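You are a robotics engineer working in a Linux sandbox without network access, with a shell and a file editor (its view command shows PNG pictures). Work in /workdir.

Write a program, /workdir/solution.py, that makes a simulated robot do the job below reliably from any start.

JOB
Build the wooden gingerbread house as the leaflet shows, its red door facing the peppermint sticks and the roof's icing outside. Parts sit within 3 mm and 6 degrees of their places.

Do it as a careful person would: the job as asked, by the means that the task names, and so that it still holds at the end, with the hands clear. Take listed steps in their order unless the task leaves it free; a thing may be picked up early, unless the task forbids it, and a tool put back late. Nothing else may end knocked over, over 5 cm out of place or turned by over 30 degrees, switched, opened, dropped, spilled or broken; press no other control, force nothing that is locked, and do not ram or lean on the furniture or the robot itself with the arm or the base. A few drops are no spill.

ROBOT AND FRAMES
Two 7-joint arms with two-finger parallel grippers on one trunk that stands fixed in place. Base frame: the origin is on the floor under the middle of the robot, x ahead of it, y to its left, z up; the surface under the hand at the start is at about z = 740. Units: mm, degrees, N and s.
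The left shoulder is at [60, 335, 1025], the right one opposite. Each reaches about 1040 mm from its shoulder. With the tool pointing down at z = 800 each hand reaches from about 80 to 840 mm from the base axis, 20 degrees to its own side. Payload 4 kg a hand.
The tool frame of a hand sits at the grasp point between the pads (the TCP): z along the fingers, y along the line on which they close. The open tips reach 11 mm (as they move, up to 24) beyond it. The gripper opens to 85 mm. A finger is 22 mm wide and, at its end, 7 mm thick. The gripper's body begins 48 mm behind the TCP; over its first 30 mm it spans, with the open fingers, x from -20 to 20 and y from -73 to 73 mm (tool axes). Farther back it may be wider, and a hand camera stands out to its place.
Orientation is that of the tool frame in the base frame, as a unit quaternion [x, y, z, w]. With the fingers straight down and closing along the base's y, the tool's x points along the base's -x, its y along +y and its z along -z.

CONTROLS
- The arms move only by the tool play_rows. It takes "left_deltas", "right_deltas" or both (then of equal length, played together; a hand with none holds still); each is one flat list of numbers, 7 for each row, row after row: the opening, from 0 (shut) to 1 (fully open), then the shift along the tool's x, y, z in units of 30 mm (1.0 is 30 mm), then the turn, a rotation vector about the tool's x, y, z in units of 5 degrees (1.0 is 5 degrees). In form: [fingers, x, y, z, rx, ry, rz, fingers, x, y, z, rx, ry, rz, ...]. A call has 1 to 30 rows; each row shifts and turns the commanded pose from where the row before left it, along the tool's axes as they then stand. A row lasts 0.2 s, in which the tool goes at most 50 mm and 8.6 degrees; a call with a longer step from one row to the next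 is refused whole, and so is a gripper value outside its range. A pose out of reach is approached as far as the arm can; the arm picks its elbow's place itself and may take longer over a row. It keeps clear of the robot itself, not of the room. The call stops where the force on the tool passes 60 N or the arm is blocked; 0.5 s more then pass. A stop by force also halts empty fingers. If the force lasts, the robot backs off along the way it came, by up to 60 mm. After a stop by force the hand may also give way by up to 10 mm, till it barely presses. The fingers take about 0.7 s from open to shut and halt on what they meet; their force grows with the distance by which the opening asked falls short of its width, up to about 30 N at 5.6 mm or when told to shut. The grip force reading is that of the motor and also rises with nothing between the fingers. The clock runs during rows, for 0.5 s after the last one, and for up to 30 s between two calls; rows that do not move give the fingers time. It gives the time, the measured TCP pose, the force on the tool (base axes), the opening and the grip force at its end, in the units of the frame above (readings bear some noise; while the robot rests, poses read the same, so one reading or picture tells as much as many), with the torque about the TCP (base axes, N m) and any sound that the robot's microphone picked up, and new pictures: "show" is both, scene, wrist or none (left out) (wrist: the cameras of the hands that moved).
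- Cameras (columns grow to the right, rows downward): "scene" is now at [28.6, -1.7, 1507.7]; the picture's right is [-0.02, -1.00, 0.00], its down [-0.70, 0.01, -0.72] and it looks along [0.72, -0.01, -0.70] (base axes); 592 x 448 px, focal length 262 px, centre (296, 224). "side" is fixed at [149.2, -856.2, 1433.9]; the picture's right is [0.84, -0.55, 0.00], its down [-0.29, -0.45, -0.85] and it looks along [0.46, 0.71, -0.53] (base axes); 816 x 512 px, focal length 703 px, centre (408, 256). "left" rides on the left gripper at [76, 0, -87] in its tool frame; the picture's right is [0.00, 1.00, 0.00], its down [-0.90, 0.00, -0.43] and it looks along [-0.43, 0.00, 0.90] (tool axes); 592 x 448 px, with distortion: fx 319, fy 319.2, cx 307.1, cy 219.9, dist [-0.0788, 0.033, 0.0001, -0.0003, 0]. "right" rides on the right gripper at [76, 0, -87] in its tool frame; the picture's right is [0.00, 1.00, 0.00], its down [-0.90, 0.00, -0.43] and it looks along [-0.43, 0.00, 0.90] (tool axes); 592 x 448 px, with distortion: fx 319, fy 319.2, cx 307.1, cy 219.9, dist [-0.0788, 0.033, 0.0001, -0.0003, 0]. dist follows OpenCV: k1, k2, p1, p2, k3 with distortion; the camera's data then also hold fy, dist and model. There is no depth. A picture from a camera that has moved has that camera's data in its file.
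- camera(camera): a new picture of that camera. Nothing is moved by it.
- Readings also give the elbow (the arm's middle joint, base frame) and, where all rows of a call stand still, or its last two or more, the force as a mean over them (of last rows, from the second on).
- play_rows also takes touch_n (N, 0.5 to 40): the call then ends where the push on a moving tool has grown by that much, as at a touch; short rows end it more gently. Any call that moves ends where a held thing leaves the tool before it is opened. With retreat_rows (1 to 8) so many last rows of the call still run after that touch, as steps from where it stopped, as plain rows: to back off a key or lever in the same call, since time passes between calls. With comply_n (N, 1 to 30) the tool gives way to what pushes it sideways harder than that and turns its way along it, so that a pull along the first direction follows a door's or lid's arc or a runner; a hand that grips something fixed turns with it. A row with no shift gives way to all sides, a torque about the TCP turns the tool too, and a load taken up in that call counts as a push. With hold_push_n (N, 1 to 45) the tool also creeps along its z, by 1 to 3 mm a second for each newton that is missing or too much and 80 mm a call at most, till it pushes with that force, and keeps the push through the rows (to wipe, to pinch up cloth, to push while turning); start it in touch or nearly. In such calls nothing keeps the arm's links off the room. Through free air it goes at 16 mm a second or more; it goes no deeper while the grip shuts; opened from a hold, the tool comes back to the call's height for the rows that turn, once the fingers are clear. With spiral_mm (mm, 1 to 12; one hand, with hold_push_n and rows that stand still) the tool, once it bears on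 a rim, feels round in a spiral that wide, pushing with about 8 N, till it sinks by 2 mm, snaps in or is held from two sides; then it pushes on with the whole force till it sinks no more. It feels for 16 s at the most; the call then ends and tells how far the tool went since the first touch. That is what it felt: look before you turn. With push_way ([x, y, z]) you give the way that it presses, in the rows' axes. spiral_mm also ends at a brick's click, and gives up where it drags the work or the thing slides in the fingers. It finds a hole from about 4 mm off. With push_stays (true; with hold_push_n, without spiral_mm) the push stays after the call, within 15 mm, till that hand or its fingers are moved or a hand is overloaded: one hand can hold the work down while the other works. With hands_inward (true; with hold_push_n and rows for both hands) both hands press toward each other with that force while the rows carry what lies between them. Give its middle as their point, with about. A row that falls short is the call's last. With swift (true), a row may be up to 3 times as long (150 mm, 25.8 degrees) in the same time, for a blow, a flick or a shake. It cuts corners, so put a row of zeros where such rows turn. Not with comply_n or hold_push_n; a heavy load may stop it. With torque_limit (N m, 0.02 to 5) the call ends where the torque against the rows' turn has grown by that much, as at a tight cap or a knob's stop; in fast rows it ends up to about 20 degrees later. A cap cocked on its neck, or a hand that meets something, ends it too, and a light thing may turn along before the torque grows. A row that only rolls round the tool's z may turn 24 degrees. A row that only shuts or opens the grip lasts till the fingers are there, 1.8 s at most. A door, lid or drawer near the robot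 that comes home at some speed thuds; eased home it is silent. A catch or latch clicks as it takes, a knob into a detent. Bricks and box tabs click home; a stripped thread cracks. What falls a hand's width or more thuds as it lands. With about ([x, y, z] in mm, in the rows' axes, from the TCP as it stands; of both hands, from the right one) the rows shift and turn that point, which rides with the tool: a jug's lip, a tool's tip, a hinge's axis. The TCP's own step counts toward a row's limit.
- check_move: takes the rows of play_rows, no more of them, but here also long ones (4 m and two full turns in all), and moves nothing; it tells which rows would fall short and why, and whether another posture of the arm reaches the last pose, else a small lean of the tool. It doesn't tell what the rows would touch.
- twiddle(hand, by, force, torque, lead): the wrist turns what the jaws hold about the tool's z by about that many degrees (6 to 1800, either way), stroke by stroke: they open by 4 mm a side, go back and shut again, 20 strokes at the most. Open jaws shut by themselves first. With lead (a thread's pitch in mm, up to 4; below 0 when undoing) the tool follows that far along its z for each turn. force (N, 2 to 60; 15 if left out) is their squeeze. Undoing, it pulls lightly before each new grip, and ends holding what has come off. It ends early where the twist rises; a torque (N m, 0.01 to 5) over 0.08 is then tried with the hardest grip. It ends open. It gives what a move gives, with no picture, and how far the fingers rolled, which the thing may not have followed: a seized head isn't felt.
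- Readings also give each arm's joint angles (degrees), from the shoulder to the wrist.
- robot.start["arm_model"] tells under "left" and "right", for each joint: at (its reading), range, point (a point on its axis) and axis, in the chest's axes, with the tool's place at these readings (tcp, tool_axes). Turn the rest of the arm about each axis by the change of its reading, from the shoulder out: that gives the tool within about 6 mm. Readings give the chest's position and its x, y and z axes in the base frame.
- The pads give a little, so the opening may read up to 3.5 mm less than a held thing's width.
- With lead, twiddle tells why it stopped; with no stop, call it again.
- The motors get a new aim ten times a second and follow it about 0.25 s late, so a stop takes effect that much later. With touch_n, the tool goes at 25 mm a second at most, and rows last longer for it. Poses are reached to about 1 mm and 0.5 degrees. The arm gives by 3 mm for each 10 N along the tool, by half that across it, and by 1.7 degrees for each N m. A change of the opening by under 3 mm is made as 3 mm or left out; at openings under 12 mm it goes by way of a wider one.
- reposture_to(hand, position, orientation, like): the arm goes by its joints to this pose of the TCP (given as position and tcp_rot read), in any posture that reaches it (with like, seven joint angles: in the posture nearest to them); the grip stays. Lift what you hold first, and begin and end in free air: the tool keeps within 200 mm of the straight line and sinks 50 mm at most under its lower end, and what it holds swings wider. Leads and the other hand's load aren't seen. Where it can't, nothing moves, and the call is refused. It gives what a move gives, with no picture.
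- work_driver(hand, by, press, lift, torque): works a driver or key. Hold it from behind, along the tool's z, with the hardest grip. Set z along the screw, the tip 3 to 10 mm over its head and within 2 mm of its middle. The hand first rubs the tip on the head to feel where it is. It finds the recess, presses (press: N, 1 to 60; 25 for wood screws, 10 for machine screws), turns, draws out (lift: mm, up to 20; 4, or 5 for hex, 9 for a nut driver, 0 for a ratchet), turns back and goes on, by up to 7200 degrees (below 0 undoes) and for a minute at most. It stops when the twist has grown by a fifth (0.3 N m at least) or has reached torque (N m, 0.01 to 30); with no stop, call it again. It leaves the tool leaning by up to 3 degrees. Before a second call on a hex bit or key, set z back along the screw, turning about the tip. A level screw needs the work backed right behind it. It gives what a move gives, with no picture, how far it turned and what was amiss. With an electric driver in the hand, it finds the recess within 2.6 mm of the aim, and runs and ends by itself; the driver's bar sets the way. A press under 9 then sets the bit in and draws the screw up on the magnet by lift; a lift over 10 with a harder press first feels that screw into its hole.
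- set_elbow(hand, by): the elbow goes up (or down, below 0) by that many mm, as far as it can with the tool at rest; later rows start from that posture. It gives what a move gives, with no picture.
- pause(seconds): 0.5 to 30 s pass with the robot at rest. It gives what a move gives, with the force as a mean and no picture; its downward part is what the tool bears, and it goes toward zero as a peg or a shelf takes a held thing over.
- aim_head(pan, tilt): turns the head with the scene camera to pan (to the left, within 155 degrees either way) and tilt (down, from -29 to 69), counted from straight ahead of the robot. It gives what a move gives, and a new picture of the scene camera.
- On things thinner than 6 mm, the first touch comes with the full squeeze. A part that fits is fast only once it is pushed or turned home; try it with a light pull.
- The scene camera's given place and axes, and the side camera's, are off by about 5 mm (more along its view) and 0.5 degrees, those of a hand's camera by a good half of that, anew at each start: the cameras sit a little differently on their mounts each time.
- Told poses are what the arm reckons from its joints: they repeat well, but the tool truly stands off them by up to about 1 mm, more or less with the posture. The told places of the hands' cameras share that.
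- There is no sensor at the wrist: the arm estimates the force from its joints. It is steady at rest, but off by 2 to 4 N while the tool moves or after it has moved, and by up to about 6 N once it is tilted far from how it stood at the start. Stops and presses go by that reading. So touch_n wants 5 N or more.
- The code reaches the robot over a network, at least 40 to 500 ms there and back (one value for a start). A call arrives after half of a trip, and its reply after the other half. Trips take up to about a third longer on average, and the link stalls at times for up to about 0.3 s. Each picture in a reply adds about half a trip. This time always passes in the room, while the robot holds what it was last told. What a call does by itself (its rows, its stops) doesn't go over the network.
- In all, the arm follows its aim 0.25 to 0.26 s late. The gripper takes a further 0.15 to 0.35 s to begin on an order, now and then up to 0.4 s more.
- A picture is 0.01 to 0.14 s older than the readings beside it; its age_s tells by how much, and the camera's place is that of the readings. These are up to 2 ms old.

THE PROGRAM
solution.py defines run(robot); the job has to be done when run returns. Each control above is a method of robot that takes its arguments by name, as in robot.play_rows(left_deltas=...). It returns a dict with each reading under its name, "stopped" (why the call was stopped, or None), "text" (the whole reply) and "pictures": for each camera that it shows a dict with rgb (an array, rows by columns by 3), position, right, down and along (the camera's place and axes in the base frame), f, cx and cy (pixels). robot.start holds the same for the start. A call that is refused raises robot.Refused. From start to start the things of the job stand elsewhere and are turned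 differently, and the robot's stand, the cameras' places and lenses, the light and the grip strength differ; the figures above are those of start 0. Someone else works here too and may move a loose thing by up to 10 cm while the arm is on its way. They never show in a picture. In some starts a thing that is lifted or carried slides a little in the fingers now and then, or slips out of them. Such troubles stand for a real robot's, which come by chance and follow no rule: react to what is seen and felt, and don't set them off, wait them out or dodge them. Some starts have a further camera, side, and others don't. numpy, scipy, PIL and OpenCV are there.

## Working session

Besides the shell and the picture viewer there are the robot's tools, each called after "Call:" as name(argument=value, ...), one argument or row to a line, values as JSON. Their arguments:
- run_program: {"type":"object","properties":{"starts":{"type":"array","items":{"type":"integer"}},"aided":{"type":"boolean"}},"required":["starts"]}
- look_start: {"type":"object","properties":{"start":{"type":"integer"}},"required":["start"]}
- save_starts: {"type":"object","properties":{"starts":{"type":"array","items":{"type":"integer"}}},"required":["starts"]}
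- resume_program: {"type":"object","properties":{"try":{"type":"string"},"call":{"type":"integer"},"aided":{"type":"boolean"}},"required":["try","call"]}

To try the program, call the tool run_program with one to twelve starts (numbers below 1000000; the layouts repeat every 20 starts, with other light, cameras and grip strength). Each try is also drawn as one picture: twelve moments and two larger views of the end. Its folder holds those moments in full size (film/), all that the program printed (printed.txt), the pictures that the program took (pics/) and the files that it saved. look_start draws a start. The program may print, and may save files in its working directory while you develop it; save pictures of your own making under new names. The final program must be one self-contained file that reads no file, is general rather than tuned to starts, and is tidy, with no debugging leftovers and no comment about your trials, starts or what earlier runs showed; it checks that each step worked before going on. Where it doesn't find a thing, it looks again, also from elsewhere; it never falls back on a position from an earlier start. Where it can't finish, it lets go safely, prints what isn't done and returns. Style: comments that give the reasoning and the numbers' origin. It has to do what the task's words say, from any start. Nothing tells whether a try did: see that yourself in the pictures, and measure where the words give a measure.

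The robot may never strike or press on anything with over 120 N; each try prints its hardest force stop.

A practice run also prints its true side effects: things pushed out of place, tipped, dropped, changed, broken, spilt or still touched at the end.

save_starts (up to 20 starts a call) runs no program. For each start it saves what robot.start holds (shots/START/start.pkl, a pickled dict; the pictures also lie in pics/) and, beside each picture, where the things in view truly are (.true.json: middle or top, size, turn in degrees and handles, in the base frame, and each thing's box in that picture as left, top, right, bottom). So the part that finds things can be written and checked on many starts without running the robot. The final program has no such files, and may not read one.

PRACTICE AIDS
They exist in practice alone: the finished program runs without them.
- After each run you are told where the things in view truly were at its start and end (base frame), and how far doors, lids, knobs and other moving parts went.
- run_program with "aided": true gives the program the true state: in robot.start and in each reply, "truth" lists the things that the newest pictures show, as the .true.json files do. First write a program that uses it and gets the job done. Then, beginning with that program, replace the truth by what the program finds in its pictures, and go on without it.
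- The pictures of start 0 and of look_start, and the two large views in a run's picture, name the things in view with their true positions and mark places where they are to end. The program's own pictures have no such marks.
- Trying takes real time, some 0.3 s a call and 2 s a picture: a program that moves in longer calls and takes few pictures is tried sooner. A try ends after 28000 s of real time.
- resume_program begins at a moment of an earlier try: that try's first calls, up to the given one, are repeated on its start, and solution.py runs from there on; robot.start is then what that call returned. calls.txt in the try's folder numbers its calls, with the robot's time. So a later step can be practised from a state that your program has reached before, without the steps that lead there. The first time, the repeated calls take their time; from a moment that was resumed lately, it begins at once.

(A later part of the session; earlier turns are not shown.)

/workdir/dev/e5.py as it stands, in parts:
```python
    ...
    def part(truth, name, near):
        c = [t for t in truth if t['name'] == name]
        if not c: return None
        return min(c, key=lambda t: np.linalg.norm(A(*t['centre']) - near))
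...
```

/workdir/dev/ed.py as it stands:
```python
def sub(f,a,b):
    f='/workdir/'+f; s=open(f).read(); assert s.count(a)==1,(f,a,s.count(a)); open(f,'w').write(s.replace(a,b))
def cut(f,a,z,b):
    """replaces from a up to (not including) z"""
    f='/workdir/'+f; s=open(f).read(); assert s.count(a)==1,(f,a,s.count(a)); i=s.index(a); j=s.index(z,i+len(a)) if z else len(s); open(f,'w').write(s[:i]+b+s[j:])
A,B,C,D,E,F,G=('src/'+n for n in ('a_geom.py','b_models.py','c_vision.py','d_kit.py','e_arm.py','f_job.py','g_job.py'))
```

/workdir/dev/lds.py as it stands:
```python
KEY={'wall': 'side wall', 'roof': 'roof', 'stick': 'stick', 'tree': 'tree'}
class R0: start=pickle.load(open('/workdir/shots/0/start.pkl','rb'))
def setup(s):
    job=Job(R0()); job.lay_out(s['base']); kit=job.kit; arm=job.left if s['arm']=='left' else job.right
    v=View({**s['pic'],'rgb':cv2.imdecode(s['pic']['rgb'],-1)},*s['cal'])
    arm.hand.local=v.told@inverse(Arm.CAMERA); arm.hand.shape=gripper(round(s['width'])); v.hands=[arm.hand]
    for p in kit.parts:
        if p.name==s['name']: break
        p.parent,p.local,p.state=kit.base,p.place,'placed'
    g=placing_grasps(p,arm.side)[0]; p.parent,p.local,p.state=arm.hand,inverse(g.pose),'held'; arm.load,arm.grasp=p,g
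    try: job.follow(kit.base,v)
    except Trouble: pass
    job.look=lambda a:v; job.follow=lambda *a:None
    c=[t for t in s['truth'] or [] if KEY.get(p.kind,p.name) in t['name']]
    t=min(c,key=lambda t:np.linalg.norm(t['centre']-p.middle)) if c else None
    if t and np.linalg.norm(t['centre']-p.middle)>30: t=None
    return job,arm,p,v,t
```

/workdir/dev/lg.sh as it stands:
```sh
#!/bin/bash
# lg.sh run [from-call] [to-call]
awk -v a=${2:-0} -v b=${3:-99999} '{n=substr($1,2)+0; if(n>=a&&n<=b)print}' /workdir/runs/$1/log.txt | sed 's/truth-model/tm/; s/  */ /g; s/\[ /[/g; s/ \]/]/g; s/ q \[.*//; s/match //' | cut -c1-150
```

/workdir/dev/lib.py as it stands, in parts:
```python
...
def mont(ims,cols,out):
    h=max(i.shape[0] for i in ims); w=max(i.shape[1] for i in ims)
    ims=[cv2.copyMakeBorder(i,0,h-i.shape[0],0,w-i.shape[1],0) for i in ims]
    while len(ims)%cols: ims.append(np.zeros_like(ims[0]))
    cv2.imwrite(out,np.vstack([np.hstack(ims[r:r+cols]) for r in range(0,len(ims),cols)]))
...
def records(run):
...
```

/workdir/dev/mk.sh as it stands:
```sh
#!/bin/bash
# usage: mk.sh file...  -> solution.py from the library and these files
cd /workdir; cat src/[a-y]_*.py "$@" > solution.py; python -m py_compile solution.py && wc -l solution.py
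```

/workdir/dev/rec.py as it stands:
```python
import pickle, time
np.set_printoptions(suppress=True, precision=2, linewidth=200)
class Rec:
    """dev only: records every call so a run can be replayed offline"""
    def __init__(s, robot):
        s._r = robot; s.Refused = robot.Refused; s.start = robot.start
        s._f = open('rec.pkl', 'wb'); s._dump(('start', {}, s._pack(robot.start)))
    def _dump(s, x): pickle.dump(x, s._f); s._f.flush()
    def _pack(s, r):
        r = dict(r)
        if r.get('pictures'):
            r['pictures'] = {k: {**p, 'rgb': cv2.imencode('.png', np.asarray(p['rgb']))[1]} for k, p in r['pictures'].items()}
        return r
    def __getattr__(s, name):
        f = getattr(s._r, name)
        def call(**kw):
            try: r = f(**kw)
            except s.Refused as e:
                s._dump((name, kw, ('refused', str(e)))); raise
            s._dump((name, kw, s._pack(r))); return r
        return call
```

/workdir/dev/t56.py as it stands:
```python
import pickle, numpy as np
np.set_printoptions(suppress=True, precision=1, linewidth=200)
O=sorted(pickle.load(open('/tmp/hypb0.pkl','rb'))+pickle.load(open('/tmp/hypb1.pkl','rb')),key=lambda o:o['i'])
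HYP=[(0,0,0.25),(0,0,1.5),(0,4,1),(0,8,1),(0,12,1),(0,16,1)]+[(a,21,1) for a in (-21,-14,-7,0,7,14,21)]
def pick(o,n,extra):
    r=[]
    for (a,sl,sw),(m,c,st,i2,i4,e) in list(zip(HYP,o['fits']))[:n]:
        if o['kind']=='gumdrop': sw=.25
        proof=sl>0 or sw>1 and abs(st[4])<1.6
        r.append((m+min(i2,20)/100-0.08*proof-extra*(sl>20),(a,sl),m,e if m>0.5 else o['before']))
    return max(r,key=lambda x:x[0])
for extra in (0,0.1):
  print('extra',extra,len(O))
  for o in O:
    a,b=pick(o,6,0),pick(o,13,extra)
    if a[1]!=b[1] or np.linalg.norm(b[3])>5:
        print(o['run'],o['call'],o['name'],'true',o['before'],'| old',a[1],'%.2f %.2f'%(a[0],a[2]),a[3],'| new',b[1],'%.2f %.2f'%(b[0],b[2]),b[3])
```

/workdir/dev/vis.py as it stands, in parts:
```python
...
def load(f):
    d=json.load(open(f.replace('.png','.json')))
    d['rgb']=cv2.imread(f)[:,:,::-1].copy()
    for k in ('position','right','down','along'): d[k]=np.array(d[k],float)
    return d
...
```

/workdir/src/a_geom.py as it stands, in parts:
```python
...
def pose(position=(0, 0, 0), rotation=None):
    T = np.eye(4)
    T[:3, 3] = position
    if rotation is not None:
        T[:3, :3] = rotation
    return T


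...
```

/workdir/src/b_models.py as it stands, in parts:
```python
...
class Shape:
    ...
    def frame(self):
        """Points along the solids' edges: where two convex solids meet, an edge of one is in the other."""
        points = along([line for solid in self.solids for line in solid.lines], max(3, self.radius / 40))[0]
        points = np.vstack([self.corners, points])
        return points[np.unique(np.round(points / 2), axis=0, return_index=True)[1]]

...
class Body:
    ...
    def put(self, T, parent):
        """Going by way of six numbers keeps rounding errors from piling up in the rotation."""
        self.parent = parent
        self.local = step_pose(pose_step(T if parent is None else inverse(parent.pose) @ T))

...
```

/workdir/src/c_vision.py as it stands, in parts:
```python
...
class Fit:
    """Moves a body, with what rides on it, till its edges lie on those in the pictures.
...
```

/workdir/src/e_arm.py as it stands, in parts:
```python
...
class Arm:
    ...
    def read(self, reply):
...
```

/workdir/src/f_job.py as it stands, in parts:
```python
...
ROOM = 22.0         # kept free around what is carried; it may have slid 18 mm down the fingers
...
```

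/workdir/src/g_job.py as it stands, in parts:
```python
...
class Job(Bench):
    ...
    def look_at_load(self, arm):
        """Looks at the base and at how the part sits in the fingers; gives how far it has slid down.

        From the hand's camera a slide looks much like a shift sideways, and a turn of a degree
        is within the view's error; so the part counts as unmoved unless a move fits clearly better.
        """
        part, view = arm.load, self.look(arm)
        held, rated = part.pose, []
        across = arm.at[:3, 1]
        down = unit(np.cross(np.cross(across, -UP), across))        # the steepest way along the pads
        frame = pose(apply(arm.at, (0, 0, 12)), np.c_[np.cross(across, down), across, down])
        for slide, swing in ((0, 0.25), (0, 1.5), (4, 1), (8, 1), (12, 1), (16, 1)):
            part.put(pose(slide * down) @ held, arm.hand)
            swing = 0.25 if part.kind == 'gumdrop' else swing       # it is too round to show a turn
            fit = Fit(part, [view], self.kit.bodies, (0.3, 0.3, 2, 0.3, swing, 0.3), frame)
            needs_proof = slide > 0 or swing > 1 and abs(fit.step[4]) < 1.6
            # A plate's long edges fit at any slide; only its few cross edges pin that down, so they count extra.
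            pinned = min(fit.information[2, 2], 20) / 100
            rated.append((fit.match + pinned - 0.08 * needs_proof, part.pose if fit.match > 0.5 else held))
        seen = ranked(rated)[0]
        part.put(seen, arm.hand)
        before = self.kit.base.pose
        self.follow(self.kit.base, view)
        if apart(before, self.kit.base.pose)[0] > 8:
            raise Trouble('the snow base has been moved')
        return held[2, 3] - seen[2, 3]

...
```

```bash
cd /workdir && cat >> dev/t56.py <<'EOF'
print('true slides and chosen slides')
for o in O:
    b=pick(o,13,0.1)
    if np.linalg.norm(o['before'])>3.5 or b[1]!=(0,0) and b[2]>0.5:
        print(o['run'],o['call'],o['name'],'true',o['before'],'| new',b[1],'%.2f %.2f'%(b[0],b[2]),b[3], 'm0 %.2f'%o['fits'][0][0])
EOF
python dev/t56.py | sed -n '/true slides/,$p'
```

```text
true slides and chosen slides
01542 146 left wall true [ 1.7 -0.2 -3.9] | new (0, 0) 1.11 0.91 [ 1.7 -0.3 -0. ] m0 0.91
01542 192 right roof panel true [  0.3  -4.2 -13.7] | new (0, 12) 0.88 0.76 [ 0.5 -0.6  0.4] m0 0.64
01542 202 right roof panel true [  0.1  -4.6 -13.9] | new (0, 12) 0.86 0.74 [ 0.2 -0.7  0.2] m0 0.64
01542 212 right roof panel true [ -0.1  -4.5 -14.3] | new (0, 12) 0.88 0.76 [-0.  -0.8 -0.1] m0 0.67
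01658 198 left roof panel true [  0.1   3.5 -14.7] | new (0, 16) 0.98 0.86 [ 0.5 -1.1  0.5] m0 0.67
01830 118 door gable true [ 0.5  0.  -2.8] | new (0, 8) 0.96 0.97 [ 0.3 -0.2  2.8] m0 0.95
01831 126 left wall true [-0.5  0.1  1.7] | new (-14, 21) 0.54 0.66 [-6.8  0.  18.1] m0 0.38
01936 718 left tree true [-1.1 -0.4 -6.4] | new (0, 8) 1.11 1.00 [-1.  -0.4 -0.4] m0 0.83
02037 187 left roof panel true [ 0.7  1.3 -3.2] | new (0, 4) 0.97 0.85 [ 0.   0.5 -0.1] m0 0.78
02055 57 window gable true [ 0.4 -0.1 -5. ] | new (0, 0) 0.96 0.95 [ 0.  -0.2 -0.9] m0 0.95
02132 201 right wall true [ 1.8 -0.4 -4.5] | new (0, 0) 0.78 0.73 [ 1.6 -0.4 -1.9] m0 0.73
02134 103 right wall true [-0.7 -0.7  0.7] | new (0, 4) 0.73 0.72 [-0.7 -0.8  2.4] m0 0.64
02360 163 right roof panel true [ -4.4  -3.8 -14.5] | new (0, 16) 0.95 0.83 [-3.3  0.3  1.3] m0 0.55
02363 57 window gable true [ 1.2 -0.8 -6.7] | new (0, 4) 0.99 1.00 [1.  0.3 0.4] m0 0.96
02363 211 left roof panel true [ 1.2  1.3 -3.2] | new (0, 0) 0.99 0.79 [ 0.4  0.4 -0.1] m0 0.68
02374 203 left roof panel true [  0.5   3.4 -13.3] | new (0, 12) 1.02 0.90 [ 0.5 -0.  -0.5] m0 0.68
02374 311 left tree true [-1.2 -0.1 -4.6] | new (0, 4) 1.09 0.97 [-1.4 -0.2  0.2] m0 0.84
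02375 162 right roof panel true [ 0.7 -0.1  1.1] | new (0, 4) 0.74 0.62 [-0.1  0.   0.4] m0 0.50
02375 295 left tree true [-0.5 -0.6 -9.5] | new (0, 12) 1.04 1.00 [-0.9 -0.7  2.5] m0 0.83
02599 298 left tree true [ -0.7   0.2 -14.3] | new (0, 12) 0.98 0.96 [-0.8  0.1  0.5] m0 0.84
02499 189 right roof panel true [  0.   -4.7 -17.4] | new (0, 16) 0.77 0.65 [-0.1  0.3  0.1] m0 0.47
02499 192 right roof panel true [  0.   -4.7 -17.4] | new (0, 16) 0.68 0.56 [-0.1  0.   0.1] m0 0.42
02499 201 right roof panel true [  0.   -4.7 -17.4] | new (0, 16) 0.66 0.54 [-0.1  0.   0. ] m0 0.47
02499 211 right roof panel true [  0.   -4.7 -17.4] | new (0, 16) 0.66 0.54 [-0.1  0.  -0. ] m0 0.46
026100 187 left roof panel true [ 0.5  1.1 -3.8] | new (0, 0) 0.89 0.69 [ 0.7  0.3 -0.5] m0 0.69
026111 57 window gable true [  0.3  -0.1 -14.7] | new (0, 0) 1.00 0.97 [ 0.1 -0.4 -6.9] m0 0.97
026115 384 yellow gumdrop true [-0.2  0.6  3.6] | new (0, 0) 0.55 0.35 [-0.2  0.6  3.6] m0 0.35
026119 349 red gumdrop true [-1.1  1.1  1. ] | new (0, 4) 0.92 0.80 [-1.   0.9 -0.1] m0 0.69
031140 126 left wall true [ -0.5  -0.2 -17.4] | new (0, 16) 0.99 0.98 [-0.7 -0.1  1.6] m0 0.34
031151 57 window gable true [ -0.1  14.  -21.4] | new (-14, 21) 0.73 0.86 [-0.4  0.6 -0.1] m0 0.35
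031151 684 left roof panel true [ 0.6  0.9 -4.8] | new (0, 0) 1.08 0.88 [ 0.8 -0.  -1.3] m0 0.88
034160 126 left wall true [-0.2 -0.3  1. ] | new (0, 12) 0.58 0.65 [-0.  -0.2  9.7] m0 0.54
034161 80 door gable true [  0.3  17.1 -20.7] | new (-14, 21) 0.71 0.83 [0.1 0.5 0.2] m0 0.32
034162 103 right wall true [-0.2 -0.4  1.2] | new (7, 21) 0.58 0.73 [ 7.4  0.1 21.1] m0 0.52
034163 80 door gable true [ -0.7   0.1 -19.2] | new (0, 16) 0.93 0.95 [-0.8  0.3 -1.1] m0 0.88
034164 92 door gable true [ 0.9  1.4 -3.4] | new (0, 0) 0.99 0.92 [0.6 0.5 1.1] m0 0.92
034164 230 left roof panel true [ 1.7  1.9 -3.6] | new (0, 4) 0.94 0.82 [1.8 1.1 0. ] m0 0.74
```

```bash
cd /workdir && python - <<'EOF'
exec(open('dev/ed.py').read())
sub(G,'''        for slide, swing in ((0, 0.25), (0, 1.5), (4, 1), (8, 1), (12, 1), (16, 1)):
            part.put(pose(slide * down) @ held, arm.hand)
            swing = 0.25 if part.kind == 'gumdrop' else swing       # it is too round to show a turn
            fit = Fit(part, [view], self.kit.bodies, (0.3, 0.3, 2, 0.3, swing, 0.3), frame)
''','''        moves = [(0, 0, 0.25), (0, 0, 1.5), *((0, slide, 1) for slide in (4, 8, 12, 16))]
        if part.kind == 'gable':        # it is held so deep that it can slide to the ground, which drags it aside
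            moves += [(aside, ROOM - 1, 1) for aside in range(-21, 22, 7)]
        for aside, slide, swing in moves:
            part.put(pose(frame[:3, :3] @ (aside, 0, slide)) @ held, arm.hand)
            swing = 0.25 if part.kind == 'gumdrop' else swing       # it is too round to show a turn
            fit = Fit(part, [view], self.kit.bodies, (2 if aside else 0.3, 0.3, 2, 0.3, swing, 0.3), frame)
''')
EOF
awk 'length>120' src/*.py
cat > dev/t57.py <<'EOF'
exec(open('/workdir/dev/lib.py').read()); exec(open('/workdir/dev/lds.py').read())
n=0; worst=[]
for s in pickle.load(open('/tmp/loads.pkl','rb')):
    if 'gable' not in s['name']: continue
    job,arm,p,v,t=setup(s)
    if t is None: continue
    m0=p.middle; slid=job.look_at_load(arm); n+=1
    e=t['centre']-p.middle
    if np.linalg.norm(e)>2.5 or np.linalg.norm(t['centre']-m0)>4: print(s['run'],s['call'],s['name'],'true',t['centre']-m0,'slid %.1f'%slid,'err',e)
print(n)
EOF
time python dev/t57.py; cat dev/hyb.py
```

```text
015_start43 77 window gable true [ 0.09 -0.26  0.81] slid 1.8 err [ 0.05 -0.8   2.61]
015_start45 57 window gable true [-1.25 -0.63  1.17] slid 1.1 err [-1.41 -1.16  2.24]
015_start45 96 door gable true [-0.87 -1.04  1.53] slid 0.7 err [-1.08 -1.08  2.18]
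016_start48 61 window gable true [-0.16  0.23  0.65] slid 2.3 err [-0.16 -0.05  2.93]
016_start52 61 window gable true [0.12 0.96 1.16] slid 2.0 err [-0.22  0.89  3.15]
016_start54 61 window gable true [ 0.43 -0.19  0.19] slid 2.3 err [ 0.52 -0.53  2.45]
018_start30 118 door gable true [ 0.5   0.05 -2.8 ] slid 5.5 err [ 0.26 -0.2   2.75]
019_start35 57 window gable true [-0.26  0.02  1.52] slid 1.1 err [-0.44 -0.23  2.61]
020_start55 57 window gable true [ 0.42 -0.1  -4.98] slid 4.1 err [ 0.04 -0.23 -0.88]
023_start63 57 window gable true [ 1.22 -0.77 -6.74] slid 7.1 err [1.04 0.33 0.41]
023_start70 57 window gable true [-0.23  0.56  0.56] slid 1.9 err [-0.56  0.2   2.51]
023_start73 57 window gable true [-0.88 -0.3   0.11] slid 2.5 err [-0.88  0.1   2.61]
023_start75 57 window gable true [ 0.05 -1.    1.83] slid 0.7 err [-0.48 -1.09  2.49]
025_start99 80 door gable true [-0.86  0.7   0.56] slid 3.2 err [-1.08 -0.87  3.81]
026_start111 57 window gable true [  0.31  -0.08 -14.66] slid 7.7 err [ 0.14 -0.37 -6.95]
026_start115 57 window gable true [0.22 0.97 1.37] slid 1.3 err [0.06 0.94 2.64]
026_start115 80 door gable true [-0.25  0.69  2.69] slid 0.5 err [-0.47  1.36  3.17]
026_start119 57 window gable true [-0.26  1.47 -0.77] slid 3.4 err [-0.39  0.86  2.59]
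027_start139 57 window gable true [-0.89  0.8   0.8 ] slid 2.0 err [-0.99  0.81  2.75]
031_start149 57 window gable true [-0.43 -0.24 -0.07] slid 2.8 err [-0.51 -0.58  2.7 ]
031_start151 57 window gable true [ -0.08  13.99 -21.4 ] slid 21.3 err [-0.45  0.56 -0.07]
034_start160 57 window gable true [ 0.46  0.47 -0.21] slid 3.7 err [ 0.23 -0.97  3.57]
034_start161 80 door gable true [  0.31  17.11 -20.73] slid 20.9 err [0.11 0.47 0.18]
034_start162 57 window gable true [-0.91 -0.52  1.56] slid 1.4 err [-1.15 -0.56  3.  ]
034_start163 80 door gable true [ -0.71   0.1  -19.17] slid 21.0 err [-0.76  0.35  1.81]
034_start164 57 window gable true [ 0.73  0.47 -0.34] slid 4.6 err [0.59 0.74 4.29]
034_start165 57 window gable true [-0.46  1.03  0.72] slid 3.2 err [-0.47  0.86  3.89]
034_start165 80 door gable true [-0.59  0.46  1.27] slid 1.5 err [-0.78  0.15  2.76]
122

# ======== dev only: replays a recorded try up to a call, then goes on live
import re
class Hybrid:
    def __init__(s, robot, run, upto):
        s._r, s.Refused, s.k, s.upto, s.R = robot, robot.Refused, 0, upto, []
        with open('/workdir/runs/%s/rec.pkl' % run, 'rb') as f:
            while len(s.R) <= upto:
                n, kw, r = pickle.load(f)
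                if isinstance(r, dict) and r.get('pictures'):
                    for p in r['pictures'].values(): p['rgb'] = cv2.imdecode(p['rgb'], -1)
                s.R.append((n, kw, r))
        s.start = s.R[0][2]
    def __getattr__(s, name):
        def call(**kw):
            if s.k >= s.upto: return getattr(s._r, name)(**kw)
            s.k += 1; n, _, r = s.R[s.k]
            assert n == name, ('MISMATCH', s.k, n, name)
            if isinstance(r, tuple): raise s.Refused(r[1])
            return r
        return call
_run3 = run
def run(robot):
    t = robot.start['time_s']
    name, upto = next((n, u) for n, u, when in HYB if abs(when - t) < 1)
    drops = re.findall(r'\[(\d+) \d+\] PRACTICE DROP (\D+) (\d+) ', open('/workdir/runs/%s/log.txt' % name).read())
    drops = [(n, int(k)) for c, n, k in drops if int(c) <= upto]
    if 'DROP' in globals():
        DROP.clear(); DROP.update(n for n, k in drops)
        class Ks:
            def integers(s, a, b): return drops.pop(0)[1]
        globals()['RNG'] = Ks()
    _run3(Hybrid(robot, name, upto))
HYB = [('031_start149', 713, 1171.0)]
_arm_for = Job.arm_for
def _arm_for2(s, point):
    if CTX['n'] >= HYB[0][1]: return _arm_for(s, point)
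    arm = s.left if point[1] > s.kit.board.pose[1, 3] else s.right
    s.park(s.other(arm))
    if arm.is_wound_up and sys._getframe(1).f_code.co_name == 'pick': s.park(arm)
    return arm
Job.arm_for = _arm_for2
real	0m51.753s
user	0m47.773s
sys	0m0.375s
```

```bash
cd /workdir && dev/mk.sh dev/rec.py dev/dbg.py
```

```text
2209 solution.py
```

Call:
run_program(
  starts=[161,151],
  aided=true,
)

```text
start 161: the program ran to its end; ended at 1080 s after 767 calls; force stops 0; side effects: none; picture: runs/035_start161/film.png
truly, at the start (base frame, mm): door gable middle [462.0, 250.0, 825.0], turned -90.0 degrees; window gable middle [514.0, 250.0, 825.0], turned -90.0 degrees; side wall panel middle [414.0, 250.0, 799.0], turned -90.0 degrees; side wall panel middle [364.0, 250.0, 799.0], turned -90.0 degrees; roof panel middle [517.0, -250.0, 801.0], turned -90.0 degrees; roof panel middle [467.0, -250.0, 801.0], turned -90.0 degrees; chimney middle [404.0, -250.0, 792.0], turned -90.0 degrees; fir tree middle [309.0, 290.0, 802.0], turned -90.0 degrees; fir tree middle [309.0, 210.0, 802.0], turned -90.0 degrees; peppermint stick middle [364.0, -195.0, 790.0], turned -90.0 degrees; peppermint stick middle [364.0, -305.0, 790.0], turned -90.0 degrees; red gumdrop middle [309.0, -305.0, 777.0], turned -90.0 degrees; yellow gumdrop middle [309.0, -195.0, 777.0], turned -90.0 degrees; green gumdrop middle [309.0, -250.0, 777.0], turned -90.0 degrees; slotted block middle [409.0, 250.0, 763.0], turned -90.0 degrees; slotted block middle [409.0, -250.0, 763.0], turned -90.0 degrees
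truly, at the end (base frame, mm): door gable middle [383.0, 0.0, 827.0], turned -90.0 degrees; window gable middle [474.0, 0.0, 827.0], turned -90.0 degrees; side wall panel middle [429.0, -50.0, 801.0], turned -180.0 degrees; side wall panel middle [429.0, 50.0, 801.0], turned -180.0 degrees; roof panel middle [429.0, 33.0, 865.0], turned -180.0 degrees; roof panel middle [429.0, -33.0, 865.0], turned 0.0 degrees; chimney middle [429.0, 0.0, 902.0], turned -90.0 degrees; fir tree middle [377.0, -98.0, 804.0], turned -89.0 degrees; fir tree middle [377.0, 98.0, 804.0], turned -90.0 degrees; peppermint stick middle [352.0, 32.0, 792.0], turned 0.0 degrees; peppermint stick middle [352.0, -32.0, 792.0], turned -18.0 degrees; red gumdrop middle [323.0, 80.0, 779.0], turned -29.0 degrees; yellow gumdrop middle [319.0, 0.0, 779.0], turned 0.0 degrees; green gumdrop middle [323.0, -80.0, 779.0], turned 15.0 degrees; slotted block middle [411.0, 250.0, 763.0], turned -90.0 degrees; slotted block middle [409.0, -250.0, 763.0], turned -90.0 degrees
the window gable slipped out of the fingers; trying again
the right stick slipped out of the fingers; trying again
The house is built.
time 1080 calls 767

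start 151: the program ran to its end; ended at 776 s after 567 calls; force stops 1, the hardest at 60 N; side effects: none; picture: runs/035_start151/film.png
truly, at the start (base frame, mm): door gable middle [462.0, 300.0, 825.0], turned -90.0 degrees; window gable middle [514.0, 300.0, 825.0], turned -90.0 degrees; side wall panel middle [414.0, 300.0, 799.0], turned -90.0 degrees; side wall panel middle [364.0, 300.0, 799.0], turned -90.0 degrees; roof panel middle [517.0, -200.0, 801.0], turned -90.0 degrees; roof panel middle [467.0, -200.0, 801.0], turned -90.0 degrees; chimney middle [404.0, -200.0, 792.0], turned -90.0 degrees; fir tree middle [309.0, 340.0, 802.0], turned -90.0 degrees; fir tree middle [309.0, 260.0, 802.0], turned -90.0 degrees; peppermint stick middle [364.0, -145.0, 790.0], turned -90.0 degrees; peppermint stick middle [364.0, -255.0, 790.0], turned -90.0 degrees; red gumdrop middle [309.0, -255.0, 777.0], turned -90.0 degrees; yellow gumdrop middle [309.0, -145.0, 777.0], turned -90.0 degrees; green gumdrop middle [309.0, -200.0, 777.0], turned -90.0 degrees; slotted block middle [409.0, -200.0, 763.0], turned -90.0 degrees; slotted block middle [409.0, 300.0, 763.0], turned -90.0 degrees
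truly, at the end (base frame, mm): door gable middle [383.0, 50.0, 827.0], turned -90.0 degrees; window gable middle [474.0, 50.0, 827.0], turned -90.0 degrees; side wall panel middle [429.0, 0.0, 801.0], turned -180.0 degrees; side wall panel middle [429.0, 100.0, 801.0], turned 180.0 degrees; roof panel middle [429.0, 83.0, 865.0], turned 180.0 degrees; roof panel middle [429.0, 17.0, 865.0], turned 0.0 degrees; chimney middle [430.0, 50.0, 902.0], turned -90.0 degrees; fir tree middle [377.0, -48.0, 804.0], turned -90.0 degrees; fir tree middle [377.0, 148.0, 804.0], turned -90.0 degrees; peppermint stick middle [352.0, 82.0, 792.0], turned 0.0 degrees; peppermint stick middle [352.0, 18.0, 792.0], turned 0.0 degrees; red gumdrop middle [323.0, 130.0, 779.0], turned -30.0 degrees; yellow gumdrop middle [319.0, 50.0, 779.0], turned 0.0 degrees; green gumdrop middle [323.0, -30.0, 779.0], turned 15.0 degrees; slotted block middle [409.0, -200.0, 763.0], turned -90.0 degrees; slotted block middle [409.0, 300.0, 763.0], turned -90.0 degrees
the right roof panel slipped out of the fingers; trying again
The house is built.
time 776 calls 567
```

```bash
cd /workdir && grep -n "STOPPED\|TROUBLE\|look_at_load [-0-9]" runs/035_start151/log.txt | cut -c1-200; n=$(grep STOPPED runs/035_start151/log.txt | head -1 | sed 's/^\[\([0-9]*\).*/\1/'); dev/lg.sh 035_start151 $((n-22)) $((n+6)) | cut -c1-150
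```

```text
64:[73 106]   -> look_at_load 1.4674715902112894
103:[96 134]   -> look_at_load 0.6998572623605241
144:[135 187]   -> look_at_load -0.08512188594283998
176:[158 219]   -> look_at_load 8.11055559272279
269:[241 331] STOPPED stopped in row 6 (right hand): the force on the tool passed its limit at 60 N (the readings are from after the stop); the commanded pose is now the measured one
270:[241 331] TROUBLE in lay_roof the right roof panel slipped out of the fingers
331:[296 420]   -> look_at_load -0.24309721584268118
389:[336 478]   -> look_at_load -0.32548160454257413
441:[373 526]   -> look_at_load -0.20170700756193582
473:[396 555]   -> look_at_load -0.37900638104861173
505:[419 586]   -> look_at_load -0.4866971745872206
538:[444 618]   -> look_at_load -0.3739280217801024
571:[471 652]   -> look_at_load -0.2017053613491271
604:[498 688]   -> look_at_load -0.21298735189816398
637:[524 720]   -> look_at_load -1.6858831303933357
669:[547 749]   -> look_at_load -0.63128426013634
[222 308] move left at [399.25 14.07 962.06] err [-0.15 -0.19 -0.02] 0.29 w 85.2
[226 313] move left at [483.74 50.15 940.81] err [0.37 0.36 -0.19] 0.40 w 85.2
[228 314] fit snow base 1.00 n 492 [-0.14 0.11 -0.05 -0. -0. 0.02] tm [-0.28 0.11 -1.16] yaw -90.0 tilt 0
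[228 314] verify left window gable
[228 314] fit window gable 0.95 n 1163 [-0.14 -0.08 -0.32 -0.03 -0.06 -0.12] tm [-0.12 0.41 0.13] yaw -90.0 tilt 0
[228 314] -> verify True
[228 314] verify left door gable
[228 314] fit door gable 0.91 n 916 [-0.26 0.43 -0.1 -0.03 -0.32 0.] tm [-0.5 -0.37 -0.05] yaw -90.0 tilt 0
[228 314] -> verify True
[228 314] verify left right wall
[228 314] fit right wall 0.81 n 223 [-0.05 -0.53 0.02 -0.42 -0.06 0.05] tm [0.42 0.15 -0.2] yaw -180.0 tilt 0
[228 314] -> verify True
[228 314] verify left left wall
[228 314] fit left wall 0.97 n 230 [0.28 -0.56 -0.61 0.2 -0.1 -0.27] tm [0.14 0.47 0.44] yaw 180.0 tilt 0
[228 314] -> verify True
[228 314] -> inspect True
[228 314] pick right roof panel
[230 319] move left at [428.58 358.87 1014.94] err [-1.34 -0.97 0.69] 0.46 w 85.2
[232 321] move right at [462.73 -177.44 934.95] err [-0.49 0.81 -0.16] 0.25 w 26.4
[234 322] fit right block 0.89 n 920 [0.93 0.23 -0.34 -0. 0. -0.01] tm [-0.12 -0.17 0.17] yaw -90.0 tilt 0
[234 322] fit right roof panel 0.90 n 135 [-0.09 0.84 0.54 0.77 0.34 0.08] tm [0.48 -0.81 -0.88] yaw -90.0 tilt 0
[234 322] GRASP w 6/26 tip [-0. 22. 42.] yaw -90 lean [0. -0.] placing
[234 322] take right right roof panel
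[235 324] move right at [464.8 -177.21 882.28] err [0.64 0.81 -0.56] 0.27 w 26.4
[236 325] move right 10 at [464.1 -177.91 847.88] err [-0.06 0.11 0.04] 0.31 w 25.9
[237 327] move right 10 at [463.7 -178.31 838.08] err [-0.47 -0.29 0.24] 0.47 w 25.9
[238 328] move right at [464.2 -178.31 838.18] err [0.5 0. 0.1] 0.11 w 6.0
[239 329] move right at [464.5 -178.51 858.48] err [0.3 -0.2 0.3] 0.08 w 6.0
[239 329] lay_roof right right roof panel
[241 331] STOPPED stopped in row 6 (right hand): the force on the tool passed its limit at 60 N (the readings are from after the stop); the commanded 
[241 331] TROUBLE in lay_roof the right roof panel slipped out of the fingers
[241 331] find right roof panel
[243 334] move right at [303.3 -163.31 936.18] err [0.76 -0.58 -0.94] 0.38 w 85.2
[247 340] move right at [443.02 -20.64 937.14] err [-0.5 1.12 0.01] 0.22 w 85.2
```

```bash
cd /workdir && dev/lg.sh 035_start151 247 300 | grep -v "move" | cut -c1-150 | head -30; cat > dev/t58.py <<'EOF'
exec(open('/workdir/dev/lib.py').read())
R=records('035_start151')
for i in (239,240,241):
    n,kw,r=R[i]
    print(i,n,r['text'][:900] if i==241 else '')
    if i==241: print(np.array(kw['right_deltas']).reshape(-1,7)*[1,30,30,30,5,5,5])
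for i in range(241,252):
    n,kw,r=R[i]
    if n=='camera':
        print(i,[(t['name'],np.round(t['centre']),t['yaw'],t['tilt']) for t in r['truth'] if 'roof' in t['name'] or 'block' in t['name']])
ims=[R[i][2]['pictures']['right']['rgb'][:,:,::-1] for i in range(233,262) if R[i][0]=='camera'][:4]
mont(ims,2,'v/a.png')
EOF
python dev/t58.py
```

```text
[253 346] fit right block 0.71 n 1127 [-0.53 -0.79 0.13 -0. -0. 0.01] tm [0.41 0.62 0.04] yaw -90.0 tilt 0
[253 346] fit right block 0.71 n 1127 [3.47 -0.78 0.13 -0. 0. 0.01] tm [0.42 0.62 0.04] yaw -90.0 tilt 0
[253 346] fit right block 0.71 n 1127 [3.47 -0.78 0.13 -0. 0. 0.01] tm [0.42 0.62 0.04] yaw -90.0 tilt 0
[253 346] best right roof panel 0.80 n 983 at [445.17 -159.56 813.22] tilt 0 tm [-0.17 0.56 -0.22] yaw -71.0 tilt 0
[253 346] best right roof panel 0.81 n 956 at [445.12 -159.57 813.24] tilt 0 tm [-0.12 0.57 -0.24] yaw -71.0 tilt 0
[268 377] look_closely right roof panel
[268 377] best right roof panel 0.76 n 1613 at [445.04 -159.35 813.43] tilt 0 tm [-0.04 0.35 -0.43] yaw -71.0 tilt 0
[268 377] best right roof panel 0.76 n 1613 at [445.04 -159.35 813.43] tilt 0 tm [-0.04 0.35 -0.43] yaw -71.0 tilt 0
[268 377] best right roof panel 0.76 n 1612 at [445.04 -159.35 813.43] tilt 0 tm [-0.04 0.35 -0.43] yaw -71.0 tilt 0
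[268 377] -> look_closely True
[268 377] cpu find 15
[268 377] inspect
[280 398] fit snow base 0.99 n 407 [-0.13 0.22 -0.31 0. 0. -0.01] tm [-0.15 -0.11 -0.85] yaw -90.0 tilt 0
[280 398] verify right window gable
[280 398] fit window gable 0.95 n 1293 [0.3 -0.35 -0.01 -0.02 -0.29 -0.] tm [-0.42 0.48 0.13] yaw -90.0 tilt 0
[280 398] -> verify True
[280 398] verify right door gable
[280 398] fit door gable 0.91 n 939 [-0.31 -0.1 0.13 0.06 -0.22 0.21] tm [-0.31 -0.08 0.02] yaw -90.0 tilt 0
[280 398] -> verify True
[280 398] verify right right wall
[280 398] fit right wall 0.98 n 255 [0.28 -0.25 0.34 0.16 0.03 0.3] tm [0.28 0.26 -0.21] yaw -180.0 tilt 0
[280 398] -> verify True
[280 398] verify right left wall
[280 398] fit left wall 0.96 n 226 [0.3 -0.22 0.31 0.05 0.28 -0.1] tm [-0.08 0.28 -0.17] yaw 180.0 tilt 0
[280 398] -> verify True
[280 398] -> inspect True
[280 398] fetch right roof panel
[280 398] loose_grasps right right roof panel
[284 407] fit right roof panel 0.72 n 169 [0.28 0.13 -0.01 -0.07 0.23 0.05] tm [-0.32 0.23 -0.42] yaw -71.0 tilt 0
[284 407] GRASP w 6/26 tip [-0. 22. 42.] yaw -71 lean [-0. 0.] placing
239 play_rows 
240 check_move 
241 play_rows time_s: 330.8
left_position: [426.5, 358.1, 1014.3]
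left_tcp_rot: [0.71, -0.704, -0.001, -0.002]
left_force: [0.4, 2.0, 0.5]
left_ft_torque: [-0.28, 0.1, 0.05]
left_grip_width: 85.2
left_grasp_force: 0.0
left_joint angles: [-35.6, 13.7, -38.6, 100.3, 9.4, 69.2, 83.9]
left_elbow: [134.0, 391.1, 1435.0]
right_position: [433.7, -140.8, 879.8]
right_tcp_rot: [0.575, 0.818, -0.024, 0.019]
right_force: [-1.0, 2.8, 1.0]
right_ft_torque: [-0.18, -0.09, -0.01]
right_grip_width: 0.0
right_grasp_force: 30.9
right_joint angles: [-0.2, 34.9, -43.9, 103.5, 32.0, 56.5, 51.7]
right_elbow: [297.0, -338.2, 1372.0]
right joints allow a turn about the tool's z of: [320.0, -160.0]
chest position: [-0.1, -0.1, 1024.9]
chest axes: [[1.0, 0.0, 0.0001], [0.0, 1.0, 0.0], [-0.0001, 0.0, 1.0]]
head pan, tilt: [8.5, 64.0]
stops so far: 1, the hardest at 60 N
stopped in row 6 (right hand): the force on the tool passe
[[  0.     0.14   0.05 -16.69   0.     0.     0.  ]
 [  0.    12.74 -11.34  -0.71   0.11  -1.19  -6.92]
 [  0.    14.07  -9.31  -0.87   0.26  -1.17  -6.92]
 [  0.    15.11  -6.74  -1.01   0.39  -1.13  -6.92]
 [  0.    15.72  -3.72  -1.13   0.53  -1.07  -6.92]
 [  0.    15.77  -0.39  -1.24   0.65  -1.    -6.92]
 [  0.    15.19   3.06  -1.36   0.77  -0.91  -6.92]
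 [  0.    13.95   6.42  -1.71   0.87  -0.81  -6.92]
 [  0.    12.13   9.5   -2.08   0.96  -0.7   -6.92]
 [  0.     1.     0.83 -17.25   0.26  -0.15  -1.73]
 [  0.     0.93   0.78 -17.26   0.26  -0.15  -1.73]
 [  0.     0.86   0.72 -17.26   0.26  -0.15  -1.73]
 [  0.     0.8    0.67 -17.27   0.26  -0.15  -1.73]
 [  0.     7.26  14.18  -2.88   1.1   -0.45  -6.92]
 [  0.     4.17  14.51  -8.96   1.15  -0.32  -6.92]
 [  0.     1.48  14.36 -12.86   1.18  -0.17  -6.92]
 [  0.    -0.45  16.56  -4.04   1.19  -0.03  -6.92]]
245 [('roof panel', array([ 517., -200.,  801.]), -90.0, 0), ('roof panel', array([ 445., -159.,  813.]), -71.0, 0), ('slotted block', array([ 409., -200.,  763.]), -90.0, 0), ('slotted block', array([409., 300., 763.]), -90.0, 0)]
249 [('roof panel', array([ 517., -200.,  801.]), -90.0, 0), ('roof panel', array([ 445., -159.,  813.]), -71.0, 0)]
```

View /workdir/v/a.png

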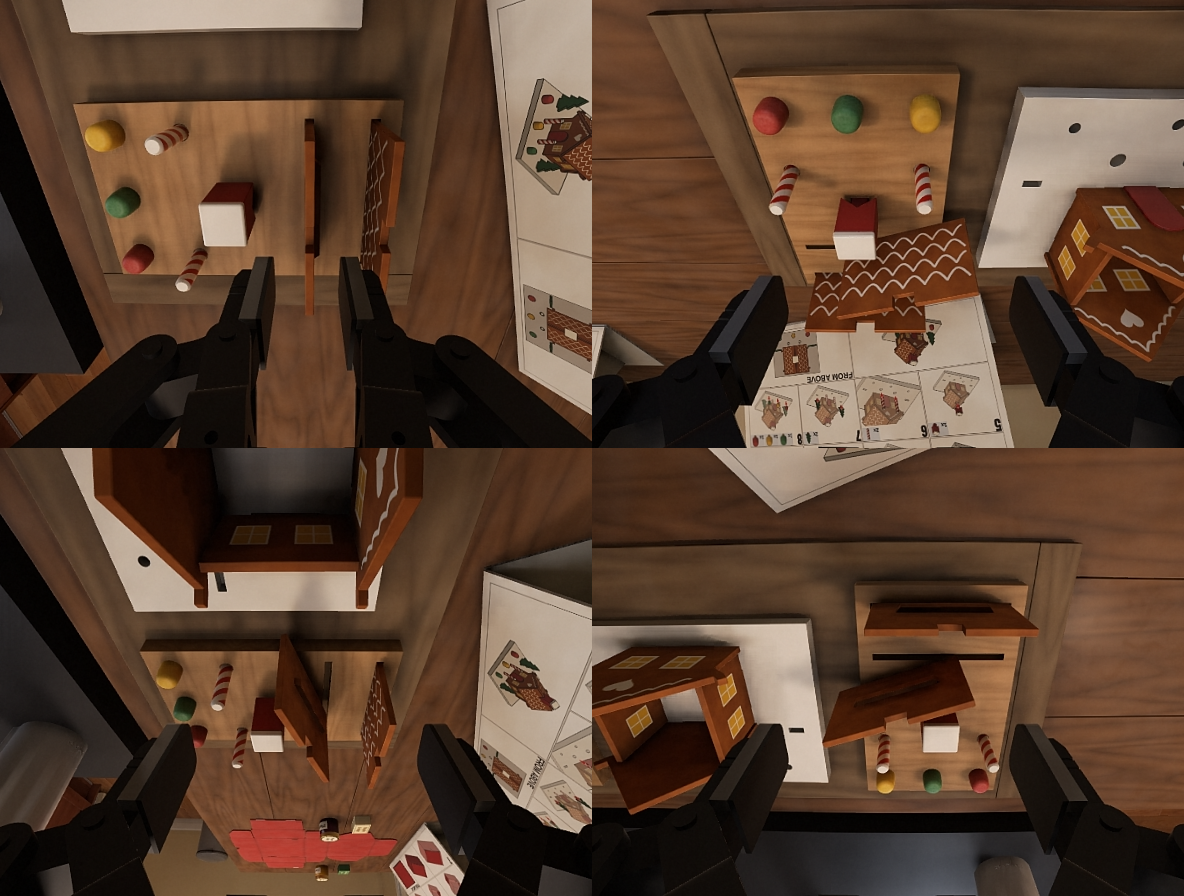

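```bash
cd /workdir && dev/mk.sh && md5sum solution.py && grep -n -i "open(\|pickle\|truth\|debug\|trial\|start [0-9]" solution.py; python -m pyflakes solution.py 2>/dev/null
```

```text
2072 solution.py
52dc7457145e8378a10f53b6e2c9563b  solution.py
```

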